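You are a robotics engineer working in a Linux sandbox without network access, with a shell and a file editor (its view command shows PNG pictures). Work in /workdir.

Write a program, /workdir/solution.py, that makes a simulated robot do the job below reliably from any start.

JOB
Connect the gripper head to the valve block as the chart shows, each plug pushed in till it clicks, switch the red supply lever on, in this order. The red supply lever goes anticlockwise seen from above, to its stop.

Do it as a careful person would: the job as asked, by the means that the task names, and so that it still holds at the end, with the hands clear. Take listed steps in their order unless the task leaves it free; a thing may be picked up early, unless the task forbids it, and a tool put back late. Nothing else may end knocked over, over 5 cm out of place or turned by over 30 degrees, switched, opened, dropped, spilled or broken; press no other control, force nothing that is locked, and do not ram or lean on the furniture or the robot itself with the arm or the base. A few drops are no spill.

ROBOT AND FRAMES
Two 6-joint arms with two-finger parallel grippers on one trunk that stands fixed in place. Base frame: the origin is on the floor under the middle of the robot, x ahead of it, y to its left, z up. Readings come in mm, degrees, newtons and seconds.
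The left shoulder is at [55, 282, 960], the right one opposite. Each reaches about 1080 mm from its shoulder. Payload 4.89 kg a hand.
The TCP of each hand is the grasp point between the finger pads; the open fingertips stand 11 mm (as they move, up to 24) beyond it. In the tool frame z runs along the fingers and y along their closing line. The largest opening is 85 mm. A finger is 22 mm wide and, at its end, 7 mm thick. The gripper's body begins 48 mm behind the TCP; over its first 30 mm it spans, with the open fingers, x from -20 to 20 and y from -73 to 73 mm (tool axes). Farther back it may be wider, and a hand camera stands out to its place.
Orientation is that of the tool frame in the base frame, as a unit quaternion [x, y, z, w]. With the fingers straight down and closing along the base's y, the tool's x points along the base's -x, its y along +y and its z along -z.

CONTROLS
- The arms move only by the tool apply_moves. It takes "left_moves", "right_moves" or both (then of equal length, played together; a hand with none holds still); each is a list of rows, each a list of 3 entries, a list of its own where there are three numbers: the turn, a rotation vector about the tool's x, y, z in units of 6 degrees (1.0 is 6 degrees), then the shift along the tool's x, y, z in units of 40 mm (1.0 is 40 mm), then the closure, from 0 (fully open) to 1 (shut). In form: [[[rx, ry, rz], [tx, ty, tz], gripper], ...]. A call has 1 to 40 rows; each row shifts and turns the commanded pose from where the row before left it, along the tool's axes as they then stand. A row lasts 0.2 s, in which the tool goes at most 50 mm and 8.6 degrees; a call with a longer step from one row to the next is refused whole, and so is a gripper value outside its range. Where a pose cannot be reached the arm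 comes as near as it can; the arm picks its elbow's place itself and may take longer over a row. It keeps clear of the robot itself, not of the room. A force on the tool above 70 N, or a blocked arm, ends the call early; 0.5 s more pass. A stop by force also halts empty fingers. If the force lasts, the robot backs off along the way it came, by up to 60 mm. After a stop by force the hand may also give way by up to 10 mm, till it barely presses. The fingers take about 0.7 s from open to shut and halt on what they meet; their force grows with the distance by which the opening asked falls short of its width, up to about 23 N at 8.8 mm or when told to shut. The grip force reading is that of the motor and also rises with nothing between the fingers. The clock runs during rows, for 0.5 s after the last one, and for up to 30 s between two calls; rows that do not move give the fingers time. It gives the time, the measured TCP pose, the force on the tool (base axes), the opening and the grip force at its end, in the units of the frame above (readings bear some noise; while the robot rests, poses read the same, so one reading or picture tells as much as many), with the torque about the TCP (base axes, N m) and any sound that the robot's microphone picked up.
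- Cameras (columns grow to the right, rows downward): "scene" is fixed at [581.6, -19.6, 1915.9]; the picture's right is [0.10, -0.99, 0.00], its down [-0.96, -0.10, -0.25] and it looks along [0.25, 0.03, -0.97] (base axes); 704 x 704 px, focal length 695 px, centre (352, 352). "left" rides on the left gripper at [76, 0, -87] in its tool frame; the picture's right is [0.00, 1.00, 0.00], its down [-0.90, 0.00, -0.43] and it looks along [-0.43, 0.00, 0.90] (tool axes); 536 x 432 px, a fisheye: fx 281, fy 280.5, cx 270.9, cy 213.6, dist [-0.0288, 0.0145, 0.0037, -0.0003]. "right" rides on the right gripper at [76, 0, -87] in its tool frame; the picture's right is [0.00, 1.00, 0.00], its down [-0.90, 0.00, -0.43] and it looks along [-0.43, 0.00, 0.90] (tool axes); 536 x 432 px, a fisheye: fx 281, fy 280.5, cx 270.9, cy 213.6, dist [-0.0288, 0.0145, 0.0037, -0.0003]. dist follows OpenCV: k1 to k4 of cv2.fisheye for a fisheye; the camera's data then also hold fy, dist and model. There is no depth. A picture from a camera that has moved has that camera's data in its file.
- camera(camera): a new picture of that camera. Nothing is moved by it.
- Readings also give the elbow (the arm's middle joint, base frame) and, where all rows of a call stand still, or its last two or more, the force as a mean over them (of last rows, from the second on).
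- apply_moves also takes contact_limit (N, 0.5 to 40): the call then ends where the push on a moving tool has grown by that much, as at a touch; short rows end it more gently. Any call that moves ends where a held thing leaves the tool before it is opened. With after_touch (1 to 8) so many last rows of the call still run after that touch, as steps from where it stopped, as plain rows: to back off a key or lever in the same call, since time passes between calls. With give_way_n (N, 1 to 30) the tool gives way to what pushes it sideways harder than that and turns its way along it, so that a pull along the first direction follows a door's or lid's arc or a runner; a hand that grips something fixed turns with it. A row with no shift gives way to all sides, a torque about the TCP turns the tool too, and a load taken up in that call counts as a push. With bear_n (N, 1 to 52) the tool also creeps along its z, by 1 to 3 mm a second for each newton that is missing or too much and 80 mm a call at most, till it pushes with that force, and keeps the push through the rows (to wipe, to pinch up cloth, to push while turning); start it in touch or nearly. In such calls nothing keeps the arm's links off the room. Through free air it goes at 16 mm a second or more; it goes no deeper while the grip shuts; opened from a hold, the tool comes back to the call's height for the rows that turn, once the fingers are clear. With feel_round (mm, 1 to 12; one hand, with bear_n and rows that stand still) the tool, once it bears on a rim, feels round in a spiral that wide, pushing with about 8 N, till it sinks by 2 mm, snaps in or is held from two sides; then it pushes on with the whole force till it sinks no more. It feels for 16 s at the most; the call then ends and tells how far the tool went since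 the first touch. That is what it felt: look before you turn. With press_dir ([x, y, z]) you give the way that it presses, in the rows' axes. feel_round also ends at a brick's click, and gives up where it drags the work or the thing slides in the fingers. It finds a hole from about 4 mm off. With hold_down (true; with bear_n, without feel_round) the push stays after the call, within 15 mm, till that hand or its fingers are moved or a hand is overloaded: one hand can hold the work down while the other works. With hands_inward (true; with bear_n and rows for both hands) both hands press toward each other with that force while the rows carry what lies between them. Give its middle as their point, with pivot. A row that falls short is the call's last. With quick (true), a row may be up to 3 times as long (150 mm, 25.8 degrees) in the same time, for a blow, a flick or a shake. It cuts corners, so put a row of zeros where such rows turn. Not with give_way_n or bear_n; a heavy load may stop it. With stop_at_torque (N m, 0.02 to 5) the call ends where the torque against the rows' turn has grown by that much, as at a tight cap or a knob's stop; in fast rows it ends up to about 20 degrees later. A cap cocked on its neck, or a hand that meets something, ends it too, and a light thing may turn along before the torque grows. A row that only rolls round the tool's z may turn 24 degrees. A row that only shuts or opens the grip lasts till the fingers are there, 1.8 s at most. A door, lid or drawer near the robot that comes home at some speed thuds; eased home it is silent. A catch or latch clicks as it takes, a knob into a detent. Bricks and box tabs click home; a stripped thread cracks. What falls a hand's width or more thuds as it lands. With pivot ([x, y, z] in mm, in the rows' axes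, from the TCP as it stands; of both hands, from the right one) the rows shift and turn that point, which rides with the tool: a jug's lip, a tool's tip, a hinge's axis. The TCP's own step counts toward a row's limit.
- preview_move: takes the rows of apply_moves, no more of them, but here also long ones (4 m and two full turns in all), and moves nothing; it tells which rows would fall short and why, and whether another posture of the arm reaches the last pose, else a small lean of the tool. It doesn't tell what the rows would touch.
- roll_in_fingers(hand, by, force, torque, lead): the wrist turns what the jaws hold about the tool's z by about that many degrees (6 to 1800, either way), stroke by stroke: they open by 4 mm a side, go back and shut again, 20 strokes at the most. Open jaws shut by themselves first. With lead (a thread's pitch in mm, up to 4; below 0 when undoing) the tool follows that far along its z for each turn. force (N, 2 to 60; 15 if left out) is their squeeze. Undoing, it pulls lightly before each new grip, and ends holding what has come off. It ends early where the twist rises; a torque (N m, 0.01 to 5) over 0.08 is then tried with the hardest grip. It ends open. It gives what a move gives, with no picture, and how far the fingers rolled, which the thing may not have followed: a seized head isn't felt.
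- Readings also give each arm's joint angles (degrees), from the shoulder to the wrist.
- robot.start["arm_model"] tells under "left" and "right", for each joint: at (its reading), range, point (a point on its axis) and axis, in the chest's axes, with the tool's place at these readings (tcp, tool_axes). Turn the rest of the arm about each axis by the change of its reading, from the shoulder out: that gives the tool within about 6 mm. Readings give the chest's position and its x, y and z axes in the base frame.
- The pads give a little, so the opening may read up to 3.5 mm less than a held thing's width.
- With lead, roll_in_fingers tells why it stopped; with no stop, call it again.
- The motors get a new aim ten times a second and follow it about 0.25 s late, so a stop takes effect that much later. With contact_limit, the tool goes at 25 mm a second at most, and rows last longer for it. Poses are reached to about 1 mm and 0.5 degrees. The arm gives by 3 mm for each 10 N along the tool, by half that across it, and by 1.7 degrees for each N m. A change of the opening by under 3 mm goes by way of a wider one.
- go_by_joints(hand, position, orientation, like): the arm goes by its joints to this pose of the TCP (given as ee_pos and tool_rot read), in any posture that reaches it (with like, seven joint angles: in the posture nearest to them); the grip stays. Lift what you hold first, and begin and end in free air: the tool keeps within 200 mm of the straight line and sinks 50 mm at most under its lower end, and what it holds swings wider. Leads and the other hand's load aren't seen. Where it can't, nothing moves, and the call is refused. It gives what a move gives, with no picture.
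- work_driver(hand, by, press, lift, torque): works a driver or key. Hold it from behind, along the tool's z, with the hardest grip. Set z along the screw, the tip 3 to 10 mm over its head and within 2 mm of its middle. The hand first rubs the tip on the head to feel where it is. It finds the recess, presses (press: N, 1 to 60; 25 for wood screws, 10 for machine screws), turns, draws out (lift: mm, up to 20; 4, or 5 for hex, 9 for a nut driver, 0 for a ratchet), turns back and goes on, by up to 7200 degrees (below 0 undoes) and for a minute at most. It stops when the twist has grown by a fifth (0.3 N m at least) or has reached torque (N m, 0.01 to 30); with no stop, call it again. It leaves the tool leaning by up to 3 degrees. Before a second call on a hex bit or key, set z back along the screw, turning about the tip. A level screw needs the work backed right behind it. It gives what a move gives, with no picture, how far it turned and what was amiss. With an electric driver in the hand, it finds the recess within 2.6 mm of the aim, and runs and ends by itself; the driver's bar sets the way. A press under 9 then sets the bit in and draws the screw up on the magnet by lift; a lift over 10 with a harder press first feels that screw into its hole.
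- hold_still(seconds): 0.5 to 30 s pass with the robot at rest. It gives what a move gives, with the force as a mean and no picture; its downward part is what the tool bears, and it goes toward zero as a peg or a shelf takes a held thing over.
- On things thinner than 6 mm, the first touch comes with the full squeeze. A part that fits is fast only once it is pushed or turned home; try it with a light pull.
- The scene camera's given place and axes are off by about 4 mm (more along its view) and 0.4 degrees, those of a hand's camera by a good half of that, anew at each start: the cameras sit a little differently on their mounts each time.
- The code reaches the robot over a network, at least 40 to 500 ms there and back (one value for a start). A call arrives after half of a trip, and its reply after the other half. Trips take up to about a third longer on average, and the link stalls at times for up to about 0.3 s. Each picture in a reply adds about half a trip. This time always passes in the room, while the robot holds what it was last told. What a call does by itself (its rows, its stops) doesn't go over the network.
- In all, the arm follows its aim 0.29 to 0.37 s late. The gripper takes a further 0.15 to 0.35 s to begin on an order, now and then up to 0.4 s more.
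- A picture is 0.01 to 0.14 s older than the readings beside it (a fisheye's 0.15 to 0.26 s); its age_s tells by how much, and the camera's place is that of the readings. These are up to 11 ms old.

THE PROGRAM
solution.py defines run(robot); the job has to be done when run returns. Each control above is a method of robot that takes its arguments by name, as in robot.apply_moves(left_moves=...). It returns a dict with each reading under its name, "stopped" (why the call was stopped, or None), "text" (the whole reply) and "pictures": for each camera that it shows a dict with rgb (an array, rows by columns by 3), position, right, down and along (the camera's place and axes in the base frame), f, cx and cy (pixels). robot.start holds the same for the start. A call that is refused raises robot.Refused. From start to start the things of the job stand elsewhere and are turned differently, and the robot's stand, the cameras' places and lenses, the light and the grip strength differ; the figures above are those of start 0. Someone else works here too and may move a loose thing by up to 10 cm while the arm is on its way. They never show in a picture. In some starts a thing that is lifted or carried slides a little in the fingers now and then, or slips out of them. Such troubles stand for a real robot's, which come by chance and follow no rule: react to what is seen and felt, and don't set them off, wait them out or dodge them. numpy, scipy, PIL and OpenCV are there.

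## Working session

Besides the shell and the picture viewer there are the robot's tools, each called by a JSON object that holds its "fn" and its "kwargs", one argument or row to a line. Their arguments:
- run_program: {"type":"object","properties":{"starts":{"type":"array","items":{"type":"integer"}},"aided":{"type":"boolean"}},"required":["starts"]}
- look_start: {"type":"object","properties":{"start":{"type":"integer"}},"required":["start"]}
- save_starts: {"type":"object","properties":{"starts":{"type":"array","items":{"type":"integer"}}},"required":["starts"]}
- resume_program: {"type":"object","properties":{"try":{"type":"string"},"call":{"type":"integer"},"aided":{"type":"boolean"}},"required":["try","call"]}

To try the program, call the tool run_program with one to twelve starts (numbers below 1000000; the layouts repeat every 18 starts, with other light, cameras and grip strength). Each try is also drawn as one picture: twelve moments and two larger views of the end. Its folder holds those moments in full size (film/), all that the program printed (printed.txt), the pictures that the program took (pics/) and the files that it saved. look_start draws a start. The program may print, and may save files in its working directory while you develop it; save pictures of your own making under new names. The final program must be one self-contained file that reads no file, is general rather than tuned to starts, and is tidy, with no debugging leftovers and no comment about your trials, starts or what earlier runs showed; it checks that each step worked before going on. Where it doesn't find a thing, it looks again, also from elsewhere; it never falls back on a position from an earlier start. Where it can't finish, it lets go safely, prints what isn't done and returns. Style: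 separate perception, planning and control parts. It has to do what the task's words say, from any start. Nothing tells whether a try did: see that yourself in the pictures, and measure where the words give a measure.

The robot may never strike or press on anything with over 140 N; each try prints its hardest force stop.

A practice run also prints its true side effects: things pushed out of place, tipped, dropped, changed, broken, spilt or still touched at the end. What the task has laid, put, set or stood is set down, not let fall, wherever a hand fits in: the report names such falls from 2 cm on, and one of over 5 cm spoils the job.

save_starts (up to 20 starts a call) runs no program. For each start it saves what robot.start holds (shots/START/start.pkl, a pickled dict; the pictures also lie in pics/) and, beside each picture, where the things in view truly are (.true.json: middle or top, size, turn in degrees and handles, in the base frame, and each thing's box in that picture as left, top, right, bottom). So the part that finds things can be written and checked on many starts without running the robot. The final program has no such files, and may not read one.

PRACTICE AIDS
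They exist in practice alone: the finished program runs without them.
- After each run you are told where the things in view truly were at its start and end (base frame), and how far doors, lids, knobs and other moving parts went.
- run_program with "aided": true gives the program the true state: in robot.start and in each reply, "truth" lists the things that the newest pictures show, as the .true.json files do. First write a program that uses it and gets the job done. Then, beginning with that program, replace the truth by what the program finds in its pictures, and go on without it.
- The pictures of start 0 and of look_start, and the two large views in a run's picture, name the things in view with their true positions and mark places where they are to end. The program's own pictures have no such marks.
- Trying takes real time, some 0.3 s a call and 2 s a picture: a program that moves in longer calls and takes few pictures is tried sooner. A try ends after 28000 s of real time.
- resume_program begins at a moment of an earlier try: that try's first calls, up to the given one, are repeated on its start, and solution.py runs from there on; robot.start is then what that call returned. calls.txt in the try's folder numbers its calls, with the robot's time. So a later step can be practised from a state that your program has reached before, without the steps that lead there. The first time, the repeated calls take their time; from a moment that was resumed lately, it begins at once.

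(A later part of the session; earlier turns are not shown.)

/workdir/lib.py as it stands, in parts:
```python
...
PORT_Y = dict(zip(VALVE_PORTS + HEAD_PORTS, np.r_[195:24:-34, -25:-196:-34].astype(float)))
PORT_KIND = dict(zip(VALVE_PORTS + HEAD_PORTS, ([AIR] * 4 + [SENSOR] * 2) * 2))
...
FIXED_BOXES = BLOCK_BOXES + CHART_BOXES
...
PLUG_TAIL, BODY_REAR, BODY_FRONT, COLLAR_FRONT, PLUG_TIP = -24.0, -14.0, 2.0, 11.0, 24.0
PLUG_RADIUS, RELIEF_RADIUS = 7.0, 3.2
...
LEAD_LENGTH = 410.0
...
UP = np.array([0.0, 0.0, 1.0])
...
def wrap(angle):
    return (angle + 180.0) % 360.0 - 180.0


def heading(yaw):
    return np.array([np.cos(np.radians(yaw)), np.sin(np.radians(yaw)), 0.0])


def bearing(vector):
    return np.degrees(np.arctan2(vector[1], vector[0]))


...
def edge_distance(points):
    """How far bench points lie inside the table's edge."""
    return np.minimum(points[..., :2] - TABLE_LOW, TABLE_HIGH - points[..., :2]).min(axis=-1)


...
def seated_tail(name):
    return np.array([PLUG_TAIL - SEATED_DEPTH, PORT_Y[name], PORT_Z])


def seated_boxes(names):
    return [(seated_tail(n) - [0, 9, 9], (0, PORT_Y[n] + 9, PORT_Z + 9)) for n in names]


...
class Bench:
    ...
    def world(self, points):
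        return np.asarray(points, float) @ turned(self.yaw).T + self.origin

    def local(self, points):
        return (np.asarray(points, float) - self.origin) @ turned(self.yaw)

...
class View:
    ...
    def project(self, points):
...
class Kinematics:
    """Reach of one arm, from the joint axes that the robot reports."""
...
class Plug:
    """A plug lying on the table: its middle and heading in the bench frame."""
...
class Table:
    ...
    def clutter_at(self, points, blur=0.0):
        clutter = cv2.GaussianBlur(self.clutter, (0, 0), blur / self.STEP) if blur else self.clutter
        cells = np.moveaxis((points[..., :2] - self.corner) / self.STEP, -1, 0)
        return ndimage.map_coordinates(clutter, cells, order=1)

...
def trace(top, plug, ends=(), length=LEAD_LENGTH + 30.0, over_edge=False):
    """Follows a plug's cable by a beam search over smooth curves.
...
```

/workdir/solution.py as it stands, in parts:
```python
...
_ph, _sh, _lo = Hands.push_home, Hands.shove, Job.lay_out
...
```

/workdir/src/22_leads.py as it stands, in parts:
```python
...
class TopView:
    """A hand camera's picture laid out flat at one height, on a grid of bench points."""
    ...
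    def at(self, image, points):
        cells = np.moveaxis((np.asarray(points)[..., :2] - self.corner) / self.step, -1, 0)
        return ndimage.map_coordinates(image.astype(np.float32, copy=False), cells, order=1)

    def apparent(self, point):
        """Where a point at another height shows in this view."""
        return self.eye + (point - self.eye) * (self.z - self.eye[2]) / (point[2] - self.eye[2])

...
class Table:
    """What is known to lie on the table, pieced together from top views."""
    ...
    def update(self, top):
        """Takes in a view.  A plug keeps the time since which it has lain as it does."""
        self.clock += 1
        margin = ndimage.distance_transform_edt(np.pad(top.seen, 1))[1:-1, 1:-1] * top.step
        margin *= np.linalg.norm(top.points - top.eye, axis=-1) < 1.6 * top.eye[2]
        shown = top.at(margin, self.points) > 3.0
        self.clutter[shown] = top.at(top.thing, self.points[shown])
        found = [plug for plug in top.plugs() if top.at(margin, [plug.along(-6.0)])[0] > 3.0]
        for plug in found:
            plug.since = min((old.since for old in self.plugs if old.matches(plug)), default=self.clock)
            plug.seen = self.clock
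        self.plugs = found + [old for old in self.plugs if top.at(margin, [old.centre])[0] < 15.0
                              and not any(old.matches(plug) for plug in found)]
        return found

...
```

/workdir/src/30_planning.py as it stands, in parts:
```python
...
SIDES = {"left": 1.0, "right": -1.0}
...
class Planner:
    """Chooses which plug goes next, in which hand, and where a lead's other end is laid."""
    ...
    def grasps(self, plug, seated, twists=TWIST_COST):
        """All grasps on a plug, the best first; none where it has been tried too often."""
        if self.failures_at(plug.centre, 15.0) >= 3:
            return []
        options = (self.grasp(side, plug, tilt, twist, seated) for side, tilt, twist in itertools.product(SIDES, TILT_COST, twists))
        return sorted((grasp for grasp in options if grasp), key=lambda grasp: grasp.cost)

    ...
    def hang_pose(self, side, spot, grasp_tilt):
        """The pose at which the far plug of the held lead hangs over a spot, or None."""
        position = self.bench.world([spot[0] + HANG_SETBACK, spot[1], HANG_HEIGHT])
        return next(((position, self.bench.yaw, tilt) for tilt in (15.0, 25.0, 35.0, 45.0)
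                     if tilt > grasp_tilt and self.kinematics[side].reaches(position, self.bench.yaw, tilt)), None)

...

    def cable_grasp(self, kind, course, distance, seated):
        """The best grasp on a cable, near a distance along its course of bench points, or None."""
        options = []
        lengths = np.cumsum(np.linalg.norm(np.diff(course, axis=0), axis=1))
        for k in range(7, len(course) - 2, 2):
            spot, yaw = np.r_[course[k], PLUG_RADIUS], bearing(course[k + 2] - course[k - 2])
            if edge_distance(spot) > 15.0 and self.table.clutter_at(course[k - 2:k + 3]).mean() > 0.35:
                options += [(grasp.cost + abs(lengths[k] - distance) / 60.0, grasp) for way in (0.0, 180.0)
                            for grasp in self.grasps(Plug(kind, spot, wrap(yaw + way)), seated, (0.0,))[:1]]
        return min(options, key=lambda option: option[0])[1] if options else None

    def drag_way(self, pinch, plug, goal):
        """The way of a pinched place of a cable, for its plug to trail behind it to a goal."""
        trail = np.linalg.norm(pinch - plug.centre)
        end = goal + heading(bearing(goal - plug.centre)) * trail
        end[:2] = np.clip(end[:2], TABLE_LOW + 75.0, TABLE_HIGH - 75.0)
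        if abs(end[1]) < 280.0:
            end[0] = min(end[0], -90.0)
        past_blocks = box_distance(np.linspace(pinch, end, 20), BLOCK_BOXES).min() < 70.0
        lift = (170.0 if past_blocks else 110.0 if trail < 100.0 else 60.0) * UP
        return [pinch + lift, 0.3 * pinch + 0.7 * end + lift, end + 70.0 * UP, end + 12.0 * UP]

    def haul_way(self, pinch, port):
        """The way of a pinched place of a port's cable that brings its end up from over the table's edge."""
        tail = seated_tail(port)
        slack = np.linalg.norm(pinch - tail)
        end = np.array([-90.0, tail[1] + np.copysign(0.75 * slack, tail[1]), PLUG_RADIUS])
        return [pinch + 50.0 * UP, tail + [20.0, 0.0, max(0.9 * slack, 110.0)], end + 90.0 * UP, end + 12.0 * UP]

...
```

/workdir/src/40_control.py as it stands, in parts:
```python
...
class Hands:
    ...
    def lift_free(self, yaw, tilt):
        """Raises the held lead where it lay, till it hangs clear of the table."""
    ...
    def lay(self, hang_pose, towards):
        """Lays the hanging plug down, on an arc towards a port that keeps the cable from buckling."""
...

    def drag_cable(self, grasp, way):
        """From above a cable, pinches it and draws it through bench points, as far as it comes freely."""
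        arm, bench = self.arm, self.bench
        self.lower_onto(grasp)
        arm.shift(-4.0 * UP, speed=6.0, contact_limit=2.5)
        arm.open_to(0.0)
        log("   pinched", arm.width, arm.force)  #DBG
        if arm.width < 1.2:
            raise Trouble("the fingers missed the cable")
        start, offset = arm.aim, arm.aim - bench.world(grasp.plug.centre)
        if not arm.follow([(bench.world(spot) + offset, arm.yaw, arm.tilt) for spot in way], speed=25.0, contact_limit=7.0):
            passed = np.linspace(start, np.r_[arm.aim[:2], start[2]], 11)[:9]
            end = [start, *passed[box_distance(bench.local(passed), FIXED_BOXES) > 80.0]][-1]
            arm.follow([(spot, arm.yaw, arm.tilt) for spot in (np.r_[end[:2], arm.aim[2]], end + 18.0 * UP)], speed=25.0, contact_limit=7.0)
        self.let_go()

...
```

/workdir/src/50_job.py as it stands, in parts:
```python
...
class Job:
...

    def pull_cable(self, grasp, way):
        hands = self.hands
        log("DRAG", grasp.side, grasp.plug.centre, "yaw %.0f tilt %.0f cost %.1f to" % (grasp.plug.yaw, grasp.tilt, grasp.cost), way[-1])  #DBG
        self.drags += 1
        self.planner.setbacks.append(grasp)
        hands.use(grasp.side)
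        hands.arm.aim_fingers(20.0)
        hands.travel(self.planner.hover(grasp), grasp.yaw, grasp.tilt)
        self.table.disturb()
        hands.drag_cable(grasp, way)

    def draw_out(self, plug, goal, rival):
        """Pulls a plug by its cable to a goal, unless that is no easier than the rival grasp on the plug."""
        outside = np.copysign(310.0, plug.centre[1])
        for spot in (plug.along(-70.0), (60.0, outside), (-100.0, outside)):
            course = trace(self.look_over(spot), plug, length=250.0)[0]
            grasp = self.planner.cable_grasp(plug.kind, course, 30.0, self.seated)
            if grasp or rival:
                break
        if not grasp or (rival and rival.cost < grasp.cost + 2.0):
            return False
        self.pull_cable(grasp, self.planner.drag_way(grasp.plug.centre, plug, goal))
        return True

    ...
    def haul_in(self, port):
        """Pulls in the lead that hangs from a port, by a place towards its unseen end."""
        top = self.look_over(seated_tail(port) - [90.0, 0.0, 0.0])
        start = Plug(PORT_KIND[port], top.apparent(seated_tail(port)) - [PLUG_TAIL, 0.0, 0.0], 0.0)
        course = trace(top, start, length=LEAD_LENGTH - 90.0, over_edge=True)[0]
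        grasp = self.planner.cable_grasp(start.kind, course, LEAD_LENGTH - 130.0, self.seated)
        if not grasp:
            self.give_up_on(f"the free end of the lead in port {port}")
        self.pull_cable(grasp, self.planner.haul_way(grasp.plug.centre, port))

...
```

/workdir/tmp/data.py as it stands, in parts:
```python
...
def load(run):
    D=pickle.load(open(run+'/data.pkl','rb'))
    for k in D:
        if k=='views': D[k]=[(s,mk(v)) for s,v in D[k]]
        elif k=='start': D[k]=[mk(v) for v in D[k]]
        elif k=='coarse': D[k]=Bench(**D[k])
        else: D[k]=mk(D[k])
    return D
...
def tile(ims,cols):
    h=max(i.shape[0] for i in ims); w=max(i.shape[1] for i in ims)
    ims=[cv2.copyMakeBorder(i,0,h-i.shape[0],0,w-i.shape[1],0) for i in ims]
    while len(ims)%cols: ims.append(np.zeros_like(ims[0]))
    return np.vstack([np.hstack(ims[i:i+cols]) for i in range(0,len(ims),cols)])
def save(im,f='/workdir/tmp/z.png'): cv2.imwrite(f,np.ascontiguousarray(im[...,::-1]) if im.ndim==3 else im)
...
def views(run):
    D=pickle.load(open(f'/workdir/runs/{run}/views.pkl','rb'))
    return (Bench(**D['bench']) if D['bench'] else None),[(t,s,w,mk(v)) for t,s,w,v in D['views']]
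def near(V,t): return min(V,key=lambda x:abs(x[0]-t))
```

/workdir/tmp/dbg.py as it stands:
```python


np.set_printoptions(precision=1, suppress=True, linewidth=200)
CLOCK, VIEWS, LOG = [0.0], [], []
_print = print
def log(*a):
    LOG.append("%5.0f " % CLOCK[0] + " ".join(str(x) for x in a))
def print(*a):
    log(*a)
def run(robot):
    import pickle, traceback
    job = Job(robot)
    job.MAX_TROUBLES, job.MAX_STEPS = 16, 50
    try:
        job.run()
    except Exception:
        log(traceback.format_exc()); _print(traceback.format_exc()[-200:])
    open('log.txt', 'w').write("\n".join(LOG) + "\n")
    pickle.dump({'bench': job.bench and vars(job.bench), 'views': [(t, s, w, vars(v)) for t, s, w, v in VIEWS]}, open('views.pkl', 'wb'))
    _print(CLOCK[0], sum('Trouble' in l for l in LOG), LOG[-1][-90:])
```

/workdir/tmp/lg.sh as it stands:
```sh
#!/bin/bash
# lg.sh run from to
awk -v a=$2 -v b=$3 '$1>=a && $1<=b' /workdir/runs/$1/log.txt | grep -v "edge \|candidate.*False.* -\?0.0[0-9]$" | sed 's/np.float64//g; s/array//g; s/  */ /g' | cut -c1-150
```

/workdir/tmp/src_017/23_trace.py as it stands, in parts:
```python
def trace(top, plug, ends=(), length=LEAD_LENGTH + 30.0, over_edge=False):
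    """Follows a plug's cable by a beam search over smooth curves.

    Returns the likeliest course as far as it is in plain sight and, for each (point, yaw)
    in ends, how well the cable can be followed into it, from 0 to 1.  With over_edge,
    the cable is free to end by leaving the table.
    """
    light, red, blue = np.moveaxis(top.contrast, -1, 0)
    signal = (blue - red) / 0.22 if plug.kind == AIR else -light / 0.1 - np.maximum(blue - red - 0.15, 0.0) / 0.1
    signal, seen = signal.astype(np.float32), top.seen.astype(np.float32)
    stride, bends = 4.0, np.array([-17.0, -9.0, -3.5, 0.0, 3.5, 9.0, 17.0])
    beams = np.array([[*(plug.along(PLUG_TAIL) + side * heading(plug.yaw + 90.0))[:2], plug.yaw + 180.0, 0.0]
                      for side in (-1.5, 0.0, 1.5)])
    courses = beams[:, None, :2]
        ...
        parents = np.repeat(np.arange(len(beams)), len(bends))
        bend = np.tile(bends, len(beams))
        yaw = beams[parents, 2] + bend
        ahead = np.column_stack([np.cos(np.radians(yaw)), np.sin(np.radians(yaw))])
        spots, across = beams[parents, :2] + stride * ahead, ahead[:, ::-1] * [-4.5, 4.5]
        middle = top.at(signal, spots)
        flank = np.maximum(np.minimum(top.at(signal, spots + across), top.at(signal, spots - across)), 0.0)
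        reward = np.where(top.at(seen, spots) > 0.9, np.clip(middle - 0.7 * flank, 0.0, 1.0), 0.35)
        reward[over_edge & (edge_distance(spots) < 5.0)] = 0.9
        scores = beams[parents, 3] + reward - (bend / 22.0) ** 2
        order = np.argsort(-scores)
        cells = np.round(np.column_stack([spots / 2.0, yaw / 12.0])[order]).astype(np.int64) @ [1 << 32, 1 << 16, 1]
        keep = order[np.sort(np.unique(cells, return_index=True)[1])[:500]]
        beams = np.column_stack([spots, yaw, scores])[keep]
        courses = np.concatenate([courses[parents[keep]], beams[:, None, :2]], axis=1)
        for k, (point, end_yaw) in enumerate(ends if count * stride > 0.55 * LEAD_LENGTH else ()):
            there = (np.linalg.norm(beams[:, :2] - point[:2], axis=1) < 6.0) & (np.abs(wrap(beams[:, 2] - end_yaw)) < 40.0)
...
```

View /workdir/tmp/z.png

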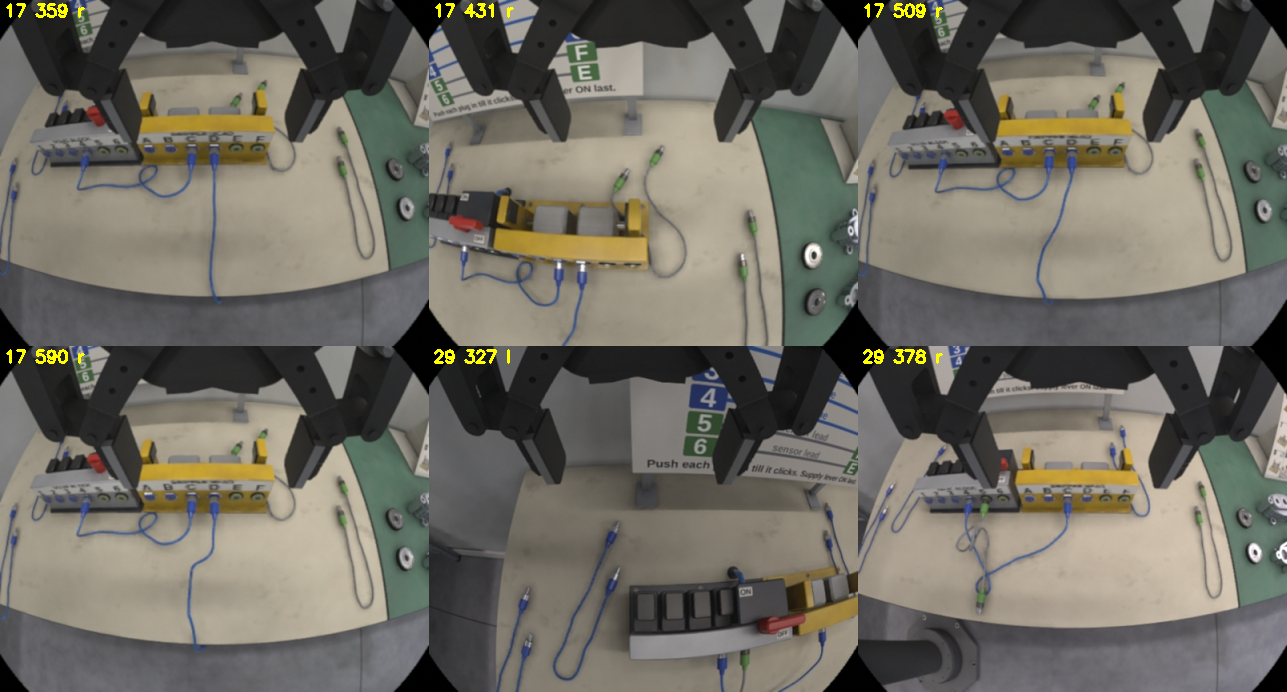

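```bash
cd /workdir && python3 - <<'E'
def sub(s, old, new):
    assert s.count(old) == 1, (s.count(old), old)
    return s.replace(old, new)
p='src/30_planning.py'; s=open(p).read()
a=s.index('    def cable_grasp('); b=s.index('    def drag_way(')
s=s[:a]+'''    def cable_grasp(self, kind, course, penalties, seated):
        """The best grasp on a cable, given its course of bench points and a penalty for each, or None."""
        options = []
        for k in range(7, len(course) - 1):
            spot, yaw = np.r_[course[k], PLUG_RADIUS], bearing(course[k + 1] - course[k - 2])
            if penalties[k] < 5.0 and edge_distance(spot) > 6.0 and self.table.clutter_at(course[k - 2:k + 2]).mean() > 0.35:
                options += [(grasp.cost + penalties[k], grasp) for way in (0.0, 180.0)
                            for grasp in self.grasps(Plug(kind, spot, wrap(yaw + way)), seated, (0.0,))[:1]]
        return min(options, key=lambda option: option[0])[1] if options else None

'''+s[b:]
s=sub(s,'''        """The way of a pinched place of a port's cable that brings its end up from over the table's edge."""
        tail = seated_tail(port)
        slack = np.linalg.norm(pinch - tail)
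''','''        """The way of a pinched place of a port's cable that brings its end steeply up from over the table's edge."""
        tail = seated_tail(port)
        slack, outward = np.linalg.norm(pinch - tail), heading(bearing(pinch - tail))
        arc = [tail + (slack - 8.0 - 6.0 * angle ** 2) * (np.cos(angle) * outward + np.sin(angle) * UP) for angle in np.linspace(0.1, 1.8, 8)]
''')
s=sub(s,'''        return [pinch + 50.0 * UP, tail + [20.0, 0.0, max(0.9 * slack, 110.0)], end + 90.0 * UP, end + 12.0 * UP]''','''        return arc + [end + 90.0 * UP, end + 12.0 * UP]''')
open(p,'w').write(s)
p='src/40_control.py'; s=open(p).read()
s=sub(s,'''    def drag_cable(self, grasp, way):
        """From above a cable, pinches it and draws it through bench points, as far as it comes freely."""''','''    def drag_cable(self, grasp, way, tug):
        """From above a cable, pinches it and draws it through bench points, till it takes more than a tug."""''')
s=sub(s,'''for spot in way], speed=25.0, contact_limit=7.0)''','''for spot in way], speed=25.0, contact_limit=tug)''')
open(p,'w').write(s)
p='src/50_job.py'; s=open(p).read()
s=sub(s,'''    def pull_cable(self, grasp, way):''','''    def pull_cable(self, grasp, way, tug=7.0):''')
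s=sub(s,'''hands.drag_cable(grasp, way)''','''hands.drag_cable(grasp, way, tug)''')
s=sub(s,'''self.planner.cable_grasp(plug.kind, course, 30.0, self.seated)''','''self.planner.cable_grasp(plug.kind, course, np.arange(len(course)) / 15.0, self.seated)''')
s=sub(s,'''        grasp = self.planner.cable_grasp(start.kind, course, LEAD_LENGTH - 130.0, self.seated)
''','''        grasp = self.planner.cable_grasp(start.kind, course, np.arange(len(course))[::-1] / 4.0, self.seated)
''')
s=sub(s,'''        course = trace(top, start, length=LEAD_LENGTH - 90.0, over_edge=True)[0]
''','''        course = trace(top, start, length=LEAD_LENGTH - 90.0, over_edge=True)[0]
        course = course[np.minimum.accumulate(edge_distance(course)) > 0.0]
''')
s=sub(s,'''self.planner.haul_way(grasp.plug.centre, port))''','''self.planner.haul_way(grasp.plug.centre, port), tug=12.0)''')
open(p,'w').write(s)
E
cat > tmp/sabotage.py <<'E'

def lo(self, grasp, first, spot):
    pose = self.planner.hang_pose(grasp.side, np.array([-330.0, PORT_Y[first] * 1.5, 7]), grasp.tilt)
    self.hands.lift_free(*pose[1:])
    self.other_end, self.loose_end = spot, (spot, self.table.clock)
    self.hands.lay(pose, first)
    log("   * SABOTAGE over the edge")
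Job.lay_out = lo
_step = Job.step
def st(self):
    if len(self.seated) >= 6 or CLOCK[0] > 1000: self.lever_on = True
    else: _step(self)
Job.step = st
E
./build.sh tmp/dbg.py tmp/sabotage.py && python3 -c "import solution"
```

```text
(no output)
```

{"fn": "run_program", "kwargs": {
  "starts": [17,20,21]
}}

```text
start 17: the program ran to its end; ended at 1055 s after 361 calls; force stops 0; side effects: none; picture: runs/020_start17/film.png
truly, at the start (base frame, mm): blue air line middle [938.0, 134.0, 733.0]; air coupling middle [1087.0, 154.0, 737.0], turned -79.0 degrees; air coupling middle [1024.0, 110.0, 737.0], turned -79.0 degrees; blue air line middle [711.0, 192.0, 733.0]; air coupling middle [862.0, 222.0, 737.0], turned -83.0 degrees; air coupling middle [796.0, 183.0, 737.0], turned -83.0 degrees; blue air line middle [736.0, 8.0, 733.0]; air coupling middle [857.0, 103.0, 737.0], turned -57.0 degrees; air coupling middle [816.0, 39.0, 737.0], turned -57.0 degrees; blue air line middle [700.0, -367.0, 733.0]; air coupling middle [761.0, -308.0, 737.0], turned -59.0 degrees; air coupling middle [837.0, -299.0, 737.0], turned -59.0 degrees; grey sensor lead middle [925.0, -354.0, 735.0]; sensor plug middle [1005.0, -303.0, 737.0], turned -119.0 degrees; sensor plug middle [1051.0, -364.0, 737.0], turned -119.0 degrees; grey sensor lead middle [770.0, -523.0, 733.0]
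truly, at the end (base frame, mm): blue air line middle [938.0, 131.0, 733.0]; air coupling middle [1087.0, 154.0, 737.0], turned -79.0 degrees; air coupling middle [1024.0, 110.0, 737.0], turned -79.0 degrees; blue air line middle [711.0, 194.0, 733.0]; air coupling middle [862.0, 222.0, 737.0], turned -83.0 degrees; air coupling middle [796.0, 183.0, 737.0], turned -83.0 degrees; blue air line middle [680.0, -39.0, 697.0]; air coupling middle [623.0, -41.0, 509.0], turned 13.0 degrees; air coupling middle [852.0, -37.0, 775.0], turned -90.0 degrees; blue air line middle [686.0, 111.0, 708.0]; air coupling middle [851.0, 65.0, 774.0], turned -92.0 degrees; air coupling middle [623.0, 122.0, 529.0], turned 119.0 degrees; grey sensor lead middle [925.0, -354.0, 735.0]; sensor plug middle [1005.0, -303.0, 737.0], turned -119.0 degrees; sensor plug middle [1051.0, -364.0, 737.0], turned -119.0 degrees; grey sensor lead middle [770.0, -523.0, 733.0]
1055.1 1  1055 Done: all leads are connected and the supply is on.

start 20: the program ran to its end; ended at 275 s after 107 calls; force stops 0; side effects: hk line a is still touched; picture: runs/020_start20/film.png
truly, at the start (base frame, mm): blue air line middle [356.0, 141.0, 733.0]; air coupling middle [478.0, 234.0, 737.0], turned -57.0 degrees; air coupling middle [436.0, 170.0, 737.0], turned -57.0 degrees; blue air line middle [530.0, 184.0, 733.0]; air coupling middle [629.0, 302.0, 737.0], turned -45.0 degrees; air coupling middle [602.0, 231.0, 737.0], turned -45.0 degrees; blue air line middle [620.0, 136.0, 734.0]; air coupling middle [718.0, 229.0, 737.0], turned -30.0 degrees; air coupling middle [710.0, 153.0, 737.0], turned -30.0 degrees; blue air line middle [983.0, -242.0, 733.0]; air coupling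 middle [1003.0, -160.0, 737.0], turned -26.0 degrees; air coupling middle [1062.0, -110.0, 737.0], turned -26.0 degrees; grey sensor lead middle [889.0, -421.0, 733.0]; sensor plug middle [928.0, -345.0, 737.0], turned -40.0 degrees; sensor plug middle [996.0, -311.0, 737.0], turned -39.0 degrees; grey sensor lead middle [993.0, -441.0, 733.0]
truly, at the end (base frame, mm): blue air line middle [357.0, 143.0, 746.0]; air coupling middle [479.0, 233.0, 783.0], turned -57.0 degrees; air coupling middle [436.0, 170.0, 737.0], turned -57.0 degrees; blue air line middle [654.0, -138.0, 765.0]; air coupling middle [615.0, 23.0, 775.0], turned -46.0 degrees; air coupling middle [819.0, -180.0, 775.0], turned -44.0 degrees; blue air line middle [620.0, 136.0, 734.0]; air coupling middle [718.0, 229.0, 737.0], turned -30.0 degrees; air coupling middle [710.0, 153.0, 737.0], turned -30.0 degrees; blue air line middle [983.0, -242.0, 733.0]; air coupling middle [1003.0, -160.0, 737.0], turned -26.0 degrees; air coupling middle [1062.0, -110.0, 737.0], turned -26.0 degrees; grey sensor lead middle [889.0, -421.0, 733.0]; sensor plug middle [928.0, -345.0, 737.0], turned -40.0 degrees; sensor plug middle [996.0, -311.0, 737.0], turned -39.0 degrees; grey sensor lead middle [993.0, -441.0, 733.0]
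ot)
    ~~~~~~~~~~~~^^^^^^^^^^^^^^^^^^^
  File "solution.py", line 1814, in lo
    self.hands.lift_free(*pose[1:])
                          ~~~~^^^^
TypeError: 'NoneType' object is not subscriptable

275.0 0 1:])
                          ~~~~^^^^
TypeError: 'NoneType' object is not subscriptable

start 21: the program ran to its end; ended at 1064 s after 404 calls; force stops 0; side effects: none; picture: runs/020_start21/film.png
truly, at the start (base frame, mm): blue air line middle [781.0, 386.0, 733.0]; air coupling middle [935.0, 388.0, 737.0], turned -94.0 degrees; air coupling middle [863.0, 362.0, 737.0], turned -94.0 degrees; blue air line middle [925.0, 373.0, 734.0]; air coupling middle [1047.0, 290.0, 737.0], turned -118.0 degrees; air coupling middle [970.0, 296.0, 737.0], turned -118.0 degrees; blue air line middle [778.0, 256.0, 733.0]; air coupling middle [930.0, 229.0, 737.0], turned -105.0 degrees; air coupling middle [854.0, 217.0, 737.0], turned -105.0 degrees; blue air line middle [856.0, -322.0, 733.0]; air coupling middle [935.0, -291.0, 737.0], turned -81.0 degrees; air coupling middle [1009.0, -310.0, 737.0], turned -81.0 degrees; grey sensor lead middle [838.0, -406.0, 733.0]; sensor plug middle [911.0, -382.0, 737.0], turned -61.0 degrees; sensor plug middle [987.0, -375.0, 737.0], turned -61.0 degrees; grey sensor lead middle [772.0, -449.0, 733.0]
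truly, at the end (base frame, mm): blue air line middle [780.0, 385.0, 733.0]; air coupling middle [932.0, 377.0, 737.0], turned -103.0 degrees; air coupling middle [863.0, 362.0, 737.0], turned -94.0 degrees; blue air line middle [714.0, -26.0, 771.0]; air coupling middle [799.0, 130.0, 775.0], turned -88.0 degrees; air coupling middle [802.0, -157.0, 775.0], turned -90.0 degrees; blue air line middle [778.0, 256.0, 733.0]; air coupling middle [930.0, 229.0, 737.0], turned -105.0 degrees; air coupling middle [854.0, 217.0, 737.0], turned -105.0 degrees; blue air line middle [715.0, -178.0, 764.0]; air coupling middle [631.0, -86.0, 737.0], turned 22.0 degrees; air coupling middle [801.0, -89.0, 775.0], turned -89.0 degrees; grey sensor lead middle [708.0, -103.0, 752.0]; sensor plug middle [802.0, 29.0, 774.0], turned -90.0 degrees; sensor plug middle [802.0, -225.0, 775.0], turned -90.0 degrees; grey sensor lead middle [772.0, -449.0, 733.0]
1064.0 2  1064 Done: all leads are connected and the supply is on.
```

```bash
cd /workdir && for r in 020_start17 020_start20 020_start21; do echo == $r; tmp/lg.sh $r 100 2000 | grep -E "DRAG|pinched|Trouble|home|END|LEAD|STOP.*(row [1-9][0-9]|left the)|SABO" | sed 's/STOP stopped in//; s/: the force on the tool changed.*//' | cut -c1-100; done
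```

```text
== 020_start17
 119 * SABOTAGE over the edge
 139 Port C: the plug is home.
 184 DRAG left [-193. -96.7 7. ] yaw -2 tilt 10 cost 1.1 to [ -90. -214.2 19. ]
 203 pinched 2.3 [-0.6 0.4 0.2]
 282 DRAG left [-192.7 -124.7 7. ] yaw 9 tilt 10 cost 1.3 to [ -90. -216.2 19. ]
 301 pinched 1.9 [ 0. -0.3 -0.4]
 380 DRAG left [-166.6 -112.9 7. ] yaw 9 tilt 10 cost 1.0 to [ -90. -196.1 19. ]
 399 pinched 1.7 [ 0. -0.7 -0.7]
 408  row 39 (left hand)
 466 DRAG left [-191.9 -93.9 7. ] yaw 7 tilt 0 cost 3.1 to [ -90. -213.3 19. ]
 484 pinched 1.6 [-0.1 0.2 0.1]
 492  row 36 (left hand)
 550 DRAG left [-166.8 -82.6 7. ] yaw -3 tilt 10 cost 1.0 to [ -90. -195.4 19. ]
 568 pinched 1.6 [ 0.9 -0.4 0. ]
 644 DRAG right [-143.7 -101.4 7. ] yaw -161 tilt 10 cost 1.0 to [ -90. -178.9 19. ]
 660 pinched 2.0 [ 0.9 -0.4 0.2]
 699 END 4 right [ -87.2 -119.1 7. ] yaw -1 tilt 10 twist 0 cost 0.0
 732 Port 4: the plug is home.
 738 LEAD 1 right [-102.9 -178.8 7. ] yaw 30 tilt 10 twist 0 cost 0.0 Q [-105. 0. 7.] plugs 5
 793 * SABOTAGE over the edge
 815 Port 1: the plug is home.
 865 DRAG left [-188.7 198.8 7. ] yaw 0 tilt 10 cost 1.0 to [-90. 313.1 19. ]
 876 pinched 2.4 [ 0.3 -0.5 0.9]
 947 DRAG left [-189. 258.8 7. ] yaw -5 tilt 10 cost 1.3 to [-90. 322.5 19. ]
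 958 pinched 2.1 [-0.3 -0.2 0.4]
 1031 DRAG left [-163.4 268.7 7. ] yaw -27 tilt 10 cost 1.1 to [-90. 309. 19.]
 1048 pinched 0.0 [-0.1 -1.1 2.6]
 1048 Trouble: the fingers missed the cable
== 020_start20
 111 * SABOTAGE over the edge
 128 Port 2: the plug is home.
 162 DRAG left [-189.4 164.1 7. ] yaw 1 tilt 10 cost 1.1 to [-90. 279.5 19. ]
 174 pinched 2.5 [0. 0.5 0.1]
 205 END D right [-181.6 146.9 7. ] yaw -107 tilt 0 twist 0 cost 3.7
 254 Port D: the plug is home.
 264 LEAD B left [ 41.3 408.1 7. ] yaw -12 tilt 10 twist 0 cost 0.4 Q [-105. 210. 7.] plugs 3
== 020_start21
 113 * SABOTAGE over the edge
 132 Port F: the plug is home.
 172 DRAG left [-189.1 -193.6 7. ] yaw 1 tilt 10 cost 0.7 to [ -90. -313.3 19. ]
 192 pinched 2.8 [-0.2 -0.3 -0.6]
 223 END 5 left [-215.2 -100.9 7. ] yaw 128 tilt 10 twist 0 cost 1.0
 259 Port 5: the plug is home.
 266 LEAD D left [156.7 327.2 7. ] yaw -28 tilt 10 twist 0 cost 0.0 Q [-105. 105. 7.] plugs 6
 306 * SABOTAGE over the edge
 327 Port D: the plug is home.
 362 DRAG left [-192.8 -126.9 7. ] yaw 0 tilt 10 cost 1.2 to [ -90. -248. 19.]
 379 pinched 2.2 [ 1. -0.4 -0.4]
 419 END 2 right [-194.9 -40.1 7. ] yaw 160 tilt 10 twist 0 cost 8.2
 472 Port 2: the plug is home.
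 479 LEAD B right [ 194.9 -280.4 7. ] yaw 10 tilt 20 twist 0 cost 0.6 Q [-105. -255. 7.] plugs 4
 517 * SABOTAGE over the edge
 536 Port B: the plug is home.
 574 DRAG left [-82.5 121.6 7. ] yaw 64 tilt 10 cost 1.5 to [ -90. -201.8 19. ]
 591 pinched 2.0 [ 0.9 -0.4 -0.3]
 595  row 16 (left hand)
 647 DRAG left [-91.1 98. 7. ] yaw 69 tilt 10 cost 1.6 to [ -90. -187. 19.]
 664 pinched 3.4 [0.5 0.6 0.2]
 668  row 15 (left hand)
 720 DRAG left [-82.6 125.6 7. ] yaw 65 tilt 0 cost 3.5 to [ -90. -204.6 19. ]
 738 pinched 0.1 [ 1.4 0.1 -0.6]
 738 Trouble: the fingers missed the cable
 789 DRAG left [-100.1 67.7 7. ] yaw 71 tilt 10 cost 1.1 to [ -90. -169.2 19. ]
 805 pinched 1.9 [-0.4 0.2 0.4]
 810  row 20 (left hand)
 863 DRAG left [-94.5 72.2 7. ] yaw 67 tilt 20 cost 3.4 to [ -90. -170.5 19. ]
 880 pinched 1.9 [ 0.3 0.5 -0.4]
 884  row 16 (left hand)
 939 DRAG left [-79. 100.4 7. ] yaw -116 tilt 0 cost 6.8 to [ -90. -186. 19.]
 957 pinched 0.0 [-0.3 0.3 -1.2]
 957 Trouble: the fingers missed the cable
 1011 DRAG left [-191.4 -54.8 7. ] yaw 1 tilt 10 cost 2.4 to [ -90. -179. 19.]
 1030 pinched 2.7 [ 0.2 -0.6 0.1]
```

```bash
cd /workdir && python3 - <<'E'
def sub(s, old, new):
    assert s.count(old) == 1, (s.count(old), old)
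    return s.replace(old, new)
p='src/22_leads.py'; s=open(p).read()
s=sub(s,'''        self.clutter[shown] = top.at(top.thing, self.points[shown])
''','''        self.clutter[shown] = top.at(top.thing, self.points[shown]) * (edge_distance(self.points[shown]) > 6.0)
''')
open(p,'w').write(s)
p='src/23_trace.py'; s=open(p).read()
s=sub(s,'''(edge_distance(spots) < 5.0)] = 0.9''','''(edge_distance(spots) < 5.0)] = 1.3''')
s=sub(s,'''With over_edge,
    the cable is free to end by leaving the table.''','''With over_edge,
    a course that leaves the table is preferred.''')
open(p,'w').write(s)
p='src/30_planning.py'; s=open(p).read()
s=sub(s,'''edge_distance(spot) > 6.0 and self.table.clutter_at(course[k - 2:k + 2]).mean() > 0.35''','''edge_distance(spot) > 3.0 and self.table.clutter_at(course[k - 4:k + 1]).mean() > 0.35''')
open(p,'w').write(s)
p='src/50_job.py'; s=open(p).read()
s=sub(s,'''np.arange(len(course))[::-1] / 4.0''','''np.arange(len(course))[::-1] / 1.5''')
s=sub(s,'''self.planner.haul_way(grasp.plug.centre, port), tug=12.0)''','''self.planner.haul_way(grasp.plug.centre, port), 12.0 if edge_distance(course[-1]) < 10.0 else 5.0)''')
s=sub(s,'''    def pull_cable(self, grasp, way, tug=7.0):''','''    def pull_cable(self, grasp, way, tug):''')
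s=sub(s,'''self.planner.drag_way(grasp.plug.centre, plug, goal))''','''self.planner.drag_way(grasp.plug.centre, plug, goal), 7.0)''')
open(p,'w').write(s)
E
./build.sh tmp/dbg.py; cd tmp; cat > haul.py <<'E'
from data import *
S=pickle.load(open('/workdir/shots/3/start.pkl','rb')); kin={s:Kinematics(S,s) for s in SIDES}
ims=[]
for run,port,ts in (('020_start21','B',(574,647,789)),('020_start21','D',(362,)),('020_start17','C',(184,380)),('020_start17','1',(947,)),('020_start20','2',(162,))):
    b,V=views(run)
    for tt in ts:
        t,s,w,v=near(V,tt); T=Table()
        top=TopView(v,b,b.local(v.position)+[60,0,0],330,1.5,w,FIXED_BOXES+seated_boxes([port])); T.update(top)
        start = Plug(PORT_KIND[port], top.apparent(seated_tail(port)) - [PLUG_TAIL, 0.0, 0.0], 0.0)
        c = trace(top, start, length=LEAD_LENGTH - 90.0, over_edge=True)[0]
        c = c[np.minimum.accumulate(edge_distance(c)) > 0.0]
        g=Planner(b,T,kin).cable_grasp(start.kind,c,np.arange(len(c))[::-1]/1.5,[port])
        print(run,tt,c[-1].round(),g and (g.plug.centre.round(),round(g.plug.yaw),round(g.cost,1)))
        im=v.rgb.copy()
        for q in v.project(b.world(np.c_[c,np.full(len(c),7)])): cv2.circle(im,tuple(q.astype(int)),1,(255,0,0),-1)
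        ims.append(im[::-1,::-1][100:340,100:440])
save(tile(ims,4))
E
python3 haul.py | sed 's/np.float\w*//g; s/array//g'
```

```text
020_start21 574 [-213.  -58.] (([-209.,  -58.,    7.]), -178, (0.0))
020_start21 647 [-212.  -58.] (([-208.,  -58.,    7.]), -178, (0.0))
020_start21 789 [-213.  -59.] (([-209.,  -59.,    7.]), -178, (0.4))
020_start21 362 [-213. -127.] (([-209., -127.,    7.]), -180, (0.1))
020_start17 184 [-213.  -96.] (([-209.,  -96.,    7.]), 178, (0.0))
020_start17 380 [-215. -115.] (([-211., -115.,    7.]), -173, (0.5))
020_start17 947 [-213.  261.] (([-209.,  260.,    7.]), 177, (1.1))
020_start20 162 [-213.  164.] (([-209.,  164.,    7.]), 179, (0.2))
```

View /workdir/tmp/z.png

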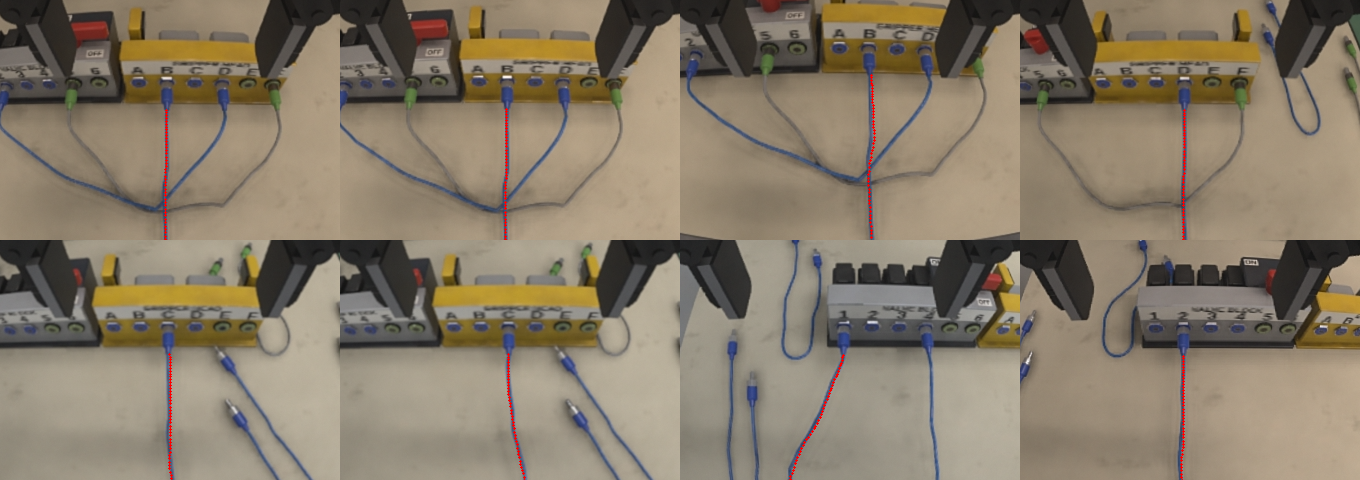

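```bash
cd /workdir && sed -i 's/(slack - 8.0 - 6.0 \* angle \*\* 2)/(slack - 12.0 - 7.0 * angle ** 2)/' src/30_planning.py && sed -i 's/12.0 if edge_distance(course\[-1\]) < 10.0 else 5.0/9.0 if edge_distance(course[-1]) < 10.0 else 5.0/' src/50_job.py && python3 - <<'E'
s=open('/workdir/tmp/sabotage.py').read()
s=s.replace("    self.hands.lift_free(*pose[1:])","    if not pose: return _lo(self, grasp, first, spot)\n    self.hands.lift_free(*pose[1:])").replace("def lo(","_lo = Job.lay_out\ndef lo(")
open('/workdir/tmp/sabotage.py','w').write(s)
E
./build.sh tmp/dbg.py tmp/sabotage.py && python3 -c "import solution"
```

```text
(no output)
```

{"fn": "run_program", "kwargs": {
  "starts": [17,21,19]
}}

```text
start 17: the program ran to its end; ended at 1026 s after 333 calls; force stops 0; side effects: none; picture: runs/021_start17/film.png
truly, at the start (base frame, mm): blue air line middle [938.0, 134.0, 733.0]; air coupling middle [1087.0, 154.0, 737.0], turned -79.0 degrees; air coupling middle [1024.0, 110.0, 737.0], turned -79.0 degrees; blue air line middle [711.0, 192.0, 733.0]; air coupling middle [862.0, 222.0, 737.0], turned -83.0 degrees; air coupling middle [796.0, 183.0, 737.0], turned -83.0 degrees; blue air line middle [736.0, 8.0, 733.0]; air coupling middle [857.0, 103.0, 737.0], turned -57.0 degrees; air coupling middle [816.0, 39.0, 737.0], turned -57.0 degrees; blue air line middle [700.0, -367.0, 733.0]; air coupling middle [761.0, -308.0, 737.0], turned -59.0 degrees; air coupling middle [837.0, -299.0, 737.0], turned -59.0 degrees; grey sensor lead middle [925.0, -354.0, 735.0]; sensor plug middle [1005.0, -303.0, 737.0], turned -119.0 degrees; sensor plug middle [1051.0, -364.0, 737.0], turned -119.0 degrees; grey sensor lead middle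 [770.0, -523.0, 733.0]
truly, at the end (base frame, mm): blue air line middle [938.0, 131.0, 733.0]; air coupling middle [1087.0, 154.0, 737.0], turned -79.0 degrees; air coupling middle [1024.0, 110.0, 737.0], turned -79.0 degrees; blue air line middle [711.0, 192.0, 733.0]; air coupling middle [862.0, 222.0, 737.0], turned -83.0 degrees; air coupling middle [796.0, 183.0, 737.0], turned -83.0 degrees; blue air line middle [682.0, 38.0, 688.0]; air coupling middle [635.0, 48.0, 499.0], turned 3.0 degrees; air coupling middle [845.0, 31.0, 775.0], turned -91.0 degrees; blue air line middle [678.0, -50.0, 704.0]; air coupling middle [844.0, -36.0, 773.0], turned -91.0 degrees; air coupling middle [618.0, -55.0, 524.0], turned 178.0 degrees; grey sensor lead middle [925.0, -354.0, 735.0]; sensor plug middle [1005.0, -303.0, 737.0], turned -119.0 degrees; sensor plug middle [1051.0, -364.0, 737.0], turned -119.0 degrees; grey sensor lead middle [770.0, -523.0, 733.0]
1025.4 0  1025 Done: all leads are connected and the supply is on.

start 21: the program ran to its end; ended at 756 s after 281 calls; force stops 0; side effects: none; picture: runs/021_start21/film.png
truly, at the start (base frame, mm): blue air line middle [781.0, 386.0, 733.0]; air coupling middle [935.0, 388.0, 737.0], turned -94.0 degrees; air coupling middle [863.0, 362.0, 737.0], turned -94.0 degrees; blue air line middle [925.0, 373.0, 734.0]; air coupling middle [1047.0, 290.0, 737.0], turned -118.0 degrees; air coupling middle [970.0, 296.0, 737.0], turned -118.0 degrees; blue air line middle [778.0, 256.0, 733.0]; air coupling middle [930.0, 229.0, 737.0], turned -105.0 degrees; air coupling middle [854.0, 217.0, 737.0], turned -105.0 degrees; blue air line middle [856.0, -322.0, 733.0]; air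 coupling middle [935.0, -291.0, 737.0], turned -81.0 degrees; air coupling middle [1009.0, -310.0, 737.0], turned -81.0 degrees; grey sensor lead middle [838.0, -406.0, 733.0]; sensor plug middle [911.0, -382.0, 737.0], turned -61.0 degrees; sensor plug middle [987.0, -375.0, 737.0], turned -61.0 degrees; grey sensor lead middle [772.0, -449.0, 733.0]
truly, at the end (base frame, mm): blue air line middle [737.0, 3.0, 772.0]; air coupling middle [802.0, -123.0, 775.0], turned -90.0 degrees; air coupling middle [802.0, 63.0, 775.0], turned -91.0 degrees; blue air line middle [708.0, 27.0, 754.0]; air coupling middle [802.0, 165.0, 775.0], turned -90.0 degrees; air coupling middle [801.0, -89.0, 775.0], turned -90.0 degrees; blue air line middle [778.0, 256.0, 733.0]; air coupling middle [930.0, 229.0, 737.0], turned -105.0 degrees; air coupling middle [854.0, 217.0, 737.0], turned -105.0 degrees; blue air line middle [719.0, -13.0, 752.0]; air coupling middle [802.0, -157.0, 775.0], turned 90.0 degrees; air coupling middle [802.0, 131.0, 775.0], turned -90.0 degrees; grey sensor lead middle [838.0, -406.0, 733.0]; sensor plug middle [911.0, -382.0, 737.0], turned -61.0 degrees; sensor plug middle [987.0, -375.0, 737.0], turned -61.0 degrees; grey sensor lead middle [772.0, -449.0, 733.0]
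756.1 0   756 Done: all leads are connected and the supply is on.

start 19: the program ran to its end; ended at 1048 s after 390 calls; force stops 0; side effects: none; picture: runs/021_start19/film.png
truly, at the start (base frame, mm): blue air line middle [806.0, 286.0, 733.0]; air coupling middle [960.0, 275.0, 737.0], turned -99.0 degrees; air coupling middle [886.0, 255.0, 737.0], turned -99.0 degrees; blue air line middle [940.0, 140.0, 733.0]; air coupling middle [1065.0, 222.0, 737.0], turned -53.0 degrees; air coupling middle [1028.0, 155.0, 737.0], turned -53.0 degrees; blue air line middle [680.0, 116.0, 732.0]; air coupling middle [833.0, 109.0, 737.0], turned -97.0 degrees; air coupling middle [760.0, 87.0, 737.0], turned -97.0 degrees; blue air line middle [890.0, -405.0, 734.0]; air coupling middle [977.0, -392.0, 737.0], turned -89.0 degrees; air coupling middle [1039.0, -407.0, 737.0], turned -84.0 degrees; grey sensor lead middle [907.0, -431.0, 739.0]; sensor plug middle [977.0, -465.0, 737.0], turned 75.0 degrees; sensor plug middle [1046.0, -499.0, 738.0], turned 59.0 degrees; grey sensor lead middle [785.0, -559.0, 733.0]
truly, at the end (base frame, mm): blue air line middle [806.0, 286.0, 733.0]; air coupling middle [960.0, 275.0, 737.0], turned -99.0 degrees; air coupling middle [886.0, 255.0, 737.0], turned -99.0 degrees; blue air line middle [940.0, 140.0, 733.0]; air coupling middle [1065.0, 222.0, 737.0], turned -53.0 degrees; air coupling middle [1028.0, 155.0, 737.0], turned -53.0 degrees; blue air line middle [770.0, -108.0, 764.0]; air coupling middle [852.0, -257.0, 775.0], turned 90.0 degrees; air coupling middle [850.0, 31.0, 775.0], turned -89.0 degrees; blue air line middle [690.0, -216.0, 712.0]; air coupling middle [646.0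, -226.0, 540.0], turned 17.0 degrees; air coupling middle [851.0, -189.0, 775.0], turned -90.0 degrees; grey sensor lead middle [944.0, -416.0, 747.0]; sensor plug middle [1002.0, -476.0, 737.0], turned -144.0 degrees; sensor plug middle [1040.0, -526.0, 737.0], turned -127.0 degrees; grey sensor lead middle [758.0, -199.0, 768.0]
1048.2 2  1048 Done: all leads are connected and the supply is on.
```

```bash
cd /workdir && for r in runs/021_*; do r=$(basename $r); echo == $r; tmp/lg.sh $r 100 2000 | grep -E "DRAG|pinched|Trouble|END|STOP.*(row [1-9][0-9]|left the)" | sed 's/STOP stopped in//; s/: the force on the tool changed.*//' | cut -c1-70; done
```

```text
== 021_start17
 173 DRAG left [-208.7 -89.2 7. ] yaw -180 tilt 10 cost 0.2 to [ -90. 
 194 pinched 2.7 [-0.6 0.2 0.4]
 200  row 27 (left hand)
 263 DRAG left [-211. -72.8 7. ] yaw 178 tilt 0 cost 2.1 to [ -90. -22
 283 pinched 2.2 [0.7 0.7 0.3]
 292  row 40 (left hand)
 355 DRAG left [-185.4 -66.9 7. ] yaw 176 tilt 10 cost 0.0 to [ -90. -
 375 pinched 2.2 [-0.8 -0.4 0.3]
 380  row 19 (left hand)
 441 DRAG left [-201. -65.1 7. ] yaw -180 tilt 10 cost 4.5 to [ -90. -
 460 pinched 2.5 [ 0.8 -0.4 -0.1]
 466  row 25 (left hand)
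 529 DRAG left [-185. -69. 7.] yaw 180 tilt 0 cost 3.5 to [ -90. -209.
 549 pinched 2.8 [-0.4 -0.6 0.2]
 556  row 30 (left hand)
 619 DRAG left [-185.8 -75.1 7. ] yaw 0 tilt 20 cost 6.2 to [ -90. -20
 637 pinched 2.3 [-0.1 0.9 -0.3]
 715 DRAG left [-209.5 -140.3 7. ] yaw 178 tilt 0 cost 0.5 to [ -90. -
 736 pinched 2.5 [-0.4 0.3 0. ]
 745  row 39 (left hand)
 808 DRAG left [-211. -107.9 7. ] yaw -166 tilt 0 cost 2.0 to [ -90. -
 828 pinched 2.3 [-1.2 0.1 -0.2]
 882 END 4 right [-49.6 -64.3 7. ] yaw 1 tilt 20 twist 0 cost 2.4
== 021_start19
 153 DRAG left [-209.1 157. 7. ] yaw -176 tilt 10 cost 0.2 to [-90. 29
 168 pinched 3.1 [ 0.2 1.3 -0.1]
 241 DRAG left [-209.1 213.7 7. ] yaw 176 tilt 10 cost 0.0 to [-90. 29
 257 pinched 2.6 [-0.1 0.2 0.3]
 265  row 38 (left hand)
 312 DRAG right [-209. 200.4 7. ] yaw 168 tilt 0 cost 2.0 to [-90. 297
 331 pinched 2.8 [-0.4 -0.8 0.2]
 402 DRAG right [-210.4 239.5 7. ] yaw 174 tilt 10 cost 0.0 to [-90. 3
 420 pinched 2.6 [ 0.7 -0.6 0.2]
 460 END D right [-127.6 104.2 7. ] yaw -76 tilt 10 twist 0 cost 0.1
 582 DRAG left [-208.7 55.9 7. ] yaw 178 tilt 10 cost 0.4 to [-90. 191
 597 pinched 2.8 [0.4 0.8 0.3]
 649 END F right [ 94.8 -327.4 7. ] yaw 146 tilt 0 twist 0 cost 4.1
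 656 Trouble: the plug doesn't lie as it seemed to
 666 END F right [ 93. -328.9 7. ] yaw 154 tilt 0 twist 0 cost 6.0
 673 Trouble: the plug doesn't lie as it seemed to
 711 DRAG left [-211. 129.8 7. ] yaw -178 tilt 10 cost 0.1 to [-90. 20
 726 pinched 2.8 [ 0.4 -0.9 0.3]
 765 END F right [-196.5 58.1 7. ] yaw -146 tilt 0 twist 0 cost 2.4
 909 DRAG left [-208.5 -61.1 7. ] yaw -180 tilt 10 cost 0.3 to [ -90. 
 927 pinched 2.7 [ 0.8 -0.3 -0.7]
 936  row 39 (left hand)
 992 DRAG left [-211.4 -41.7 7. ] yaw 173 tilt 0 cost 2.0 to [ -90. -1
 1010 pinched 3.3 [1.1 0.3 0.2]
== 021_start21
 167 DRAG left [-209.1 158.7 7. ] yaw -174 tilt 10 cost 0.5 to [-90. 2
 184 pinched 2.9 [0.6 0.9 0.8]
 222 END D left [-163.5 107.8 7. ] yaw -118 tilt 10 twist 0 cost 1.0
 360 DRAG left [-208.9 -59.3 7. ] yaw -176 tilt 10 cost 0.0 to [ -90. 
 379 pinched 2.8 [-0.6 0.1 0.4]
 417 END 1 left [-214.5 32.3 7. ] yaw 140 tilt 10 twist 0 cost 0.5
 555 DRAG left [-208.8 -88.3 7. ] yaw 177 tilt 10 cost 0.1 to [ -90. -
 574 pinched 2.6 [ 0.2 0.6 -0.5]
 642 DRAG left [-209.9 -141.5 7. ] yaw 164 tilt 10 cost 0.1 to [ -90. 
 663 pinched 2.9 [0.1 0.6 0.3]
 710 END 4 left [-209.9 -129.6 7. ] yaw 164 tilt 0 twist 0 cost 3.3
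```

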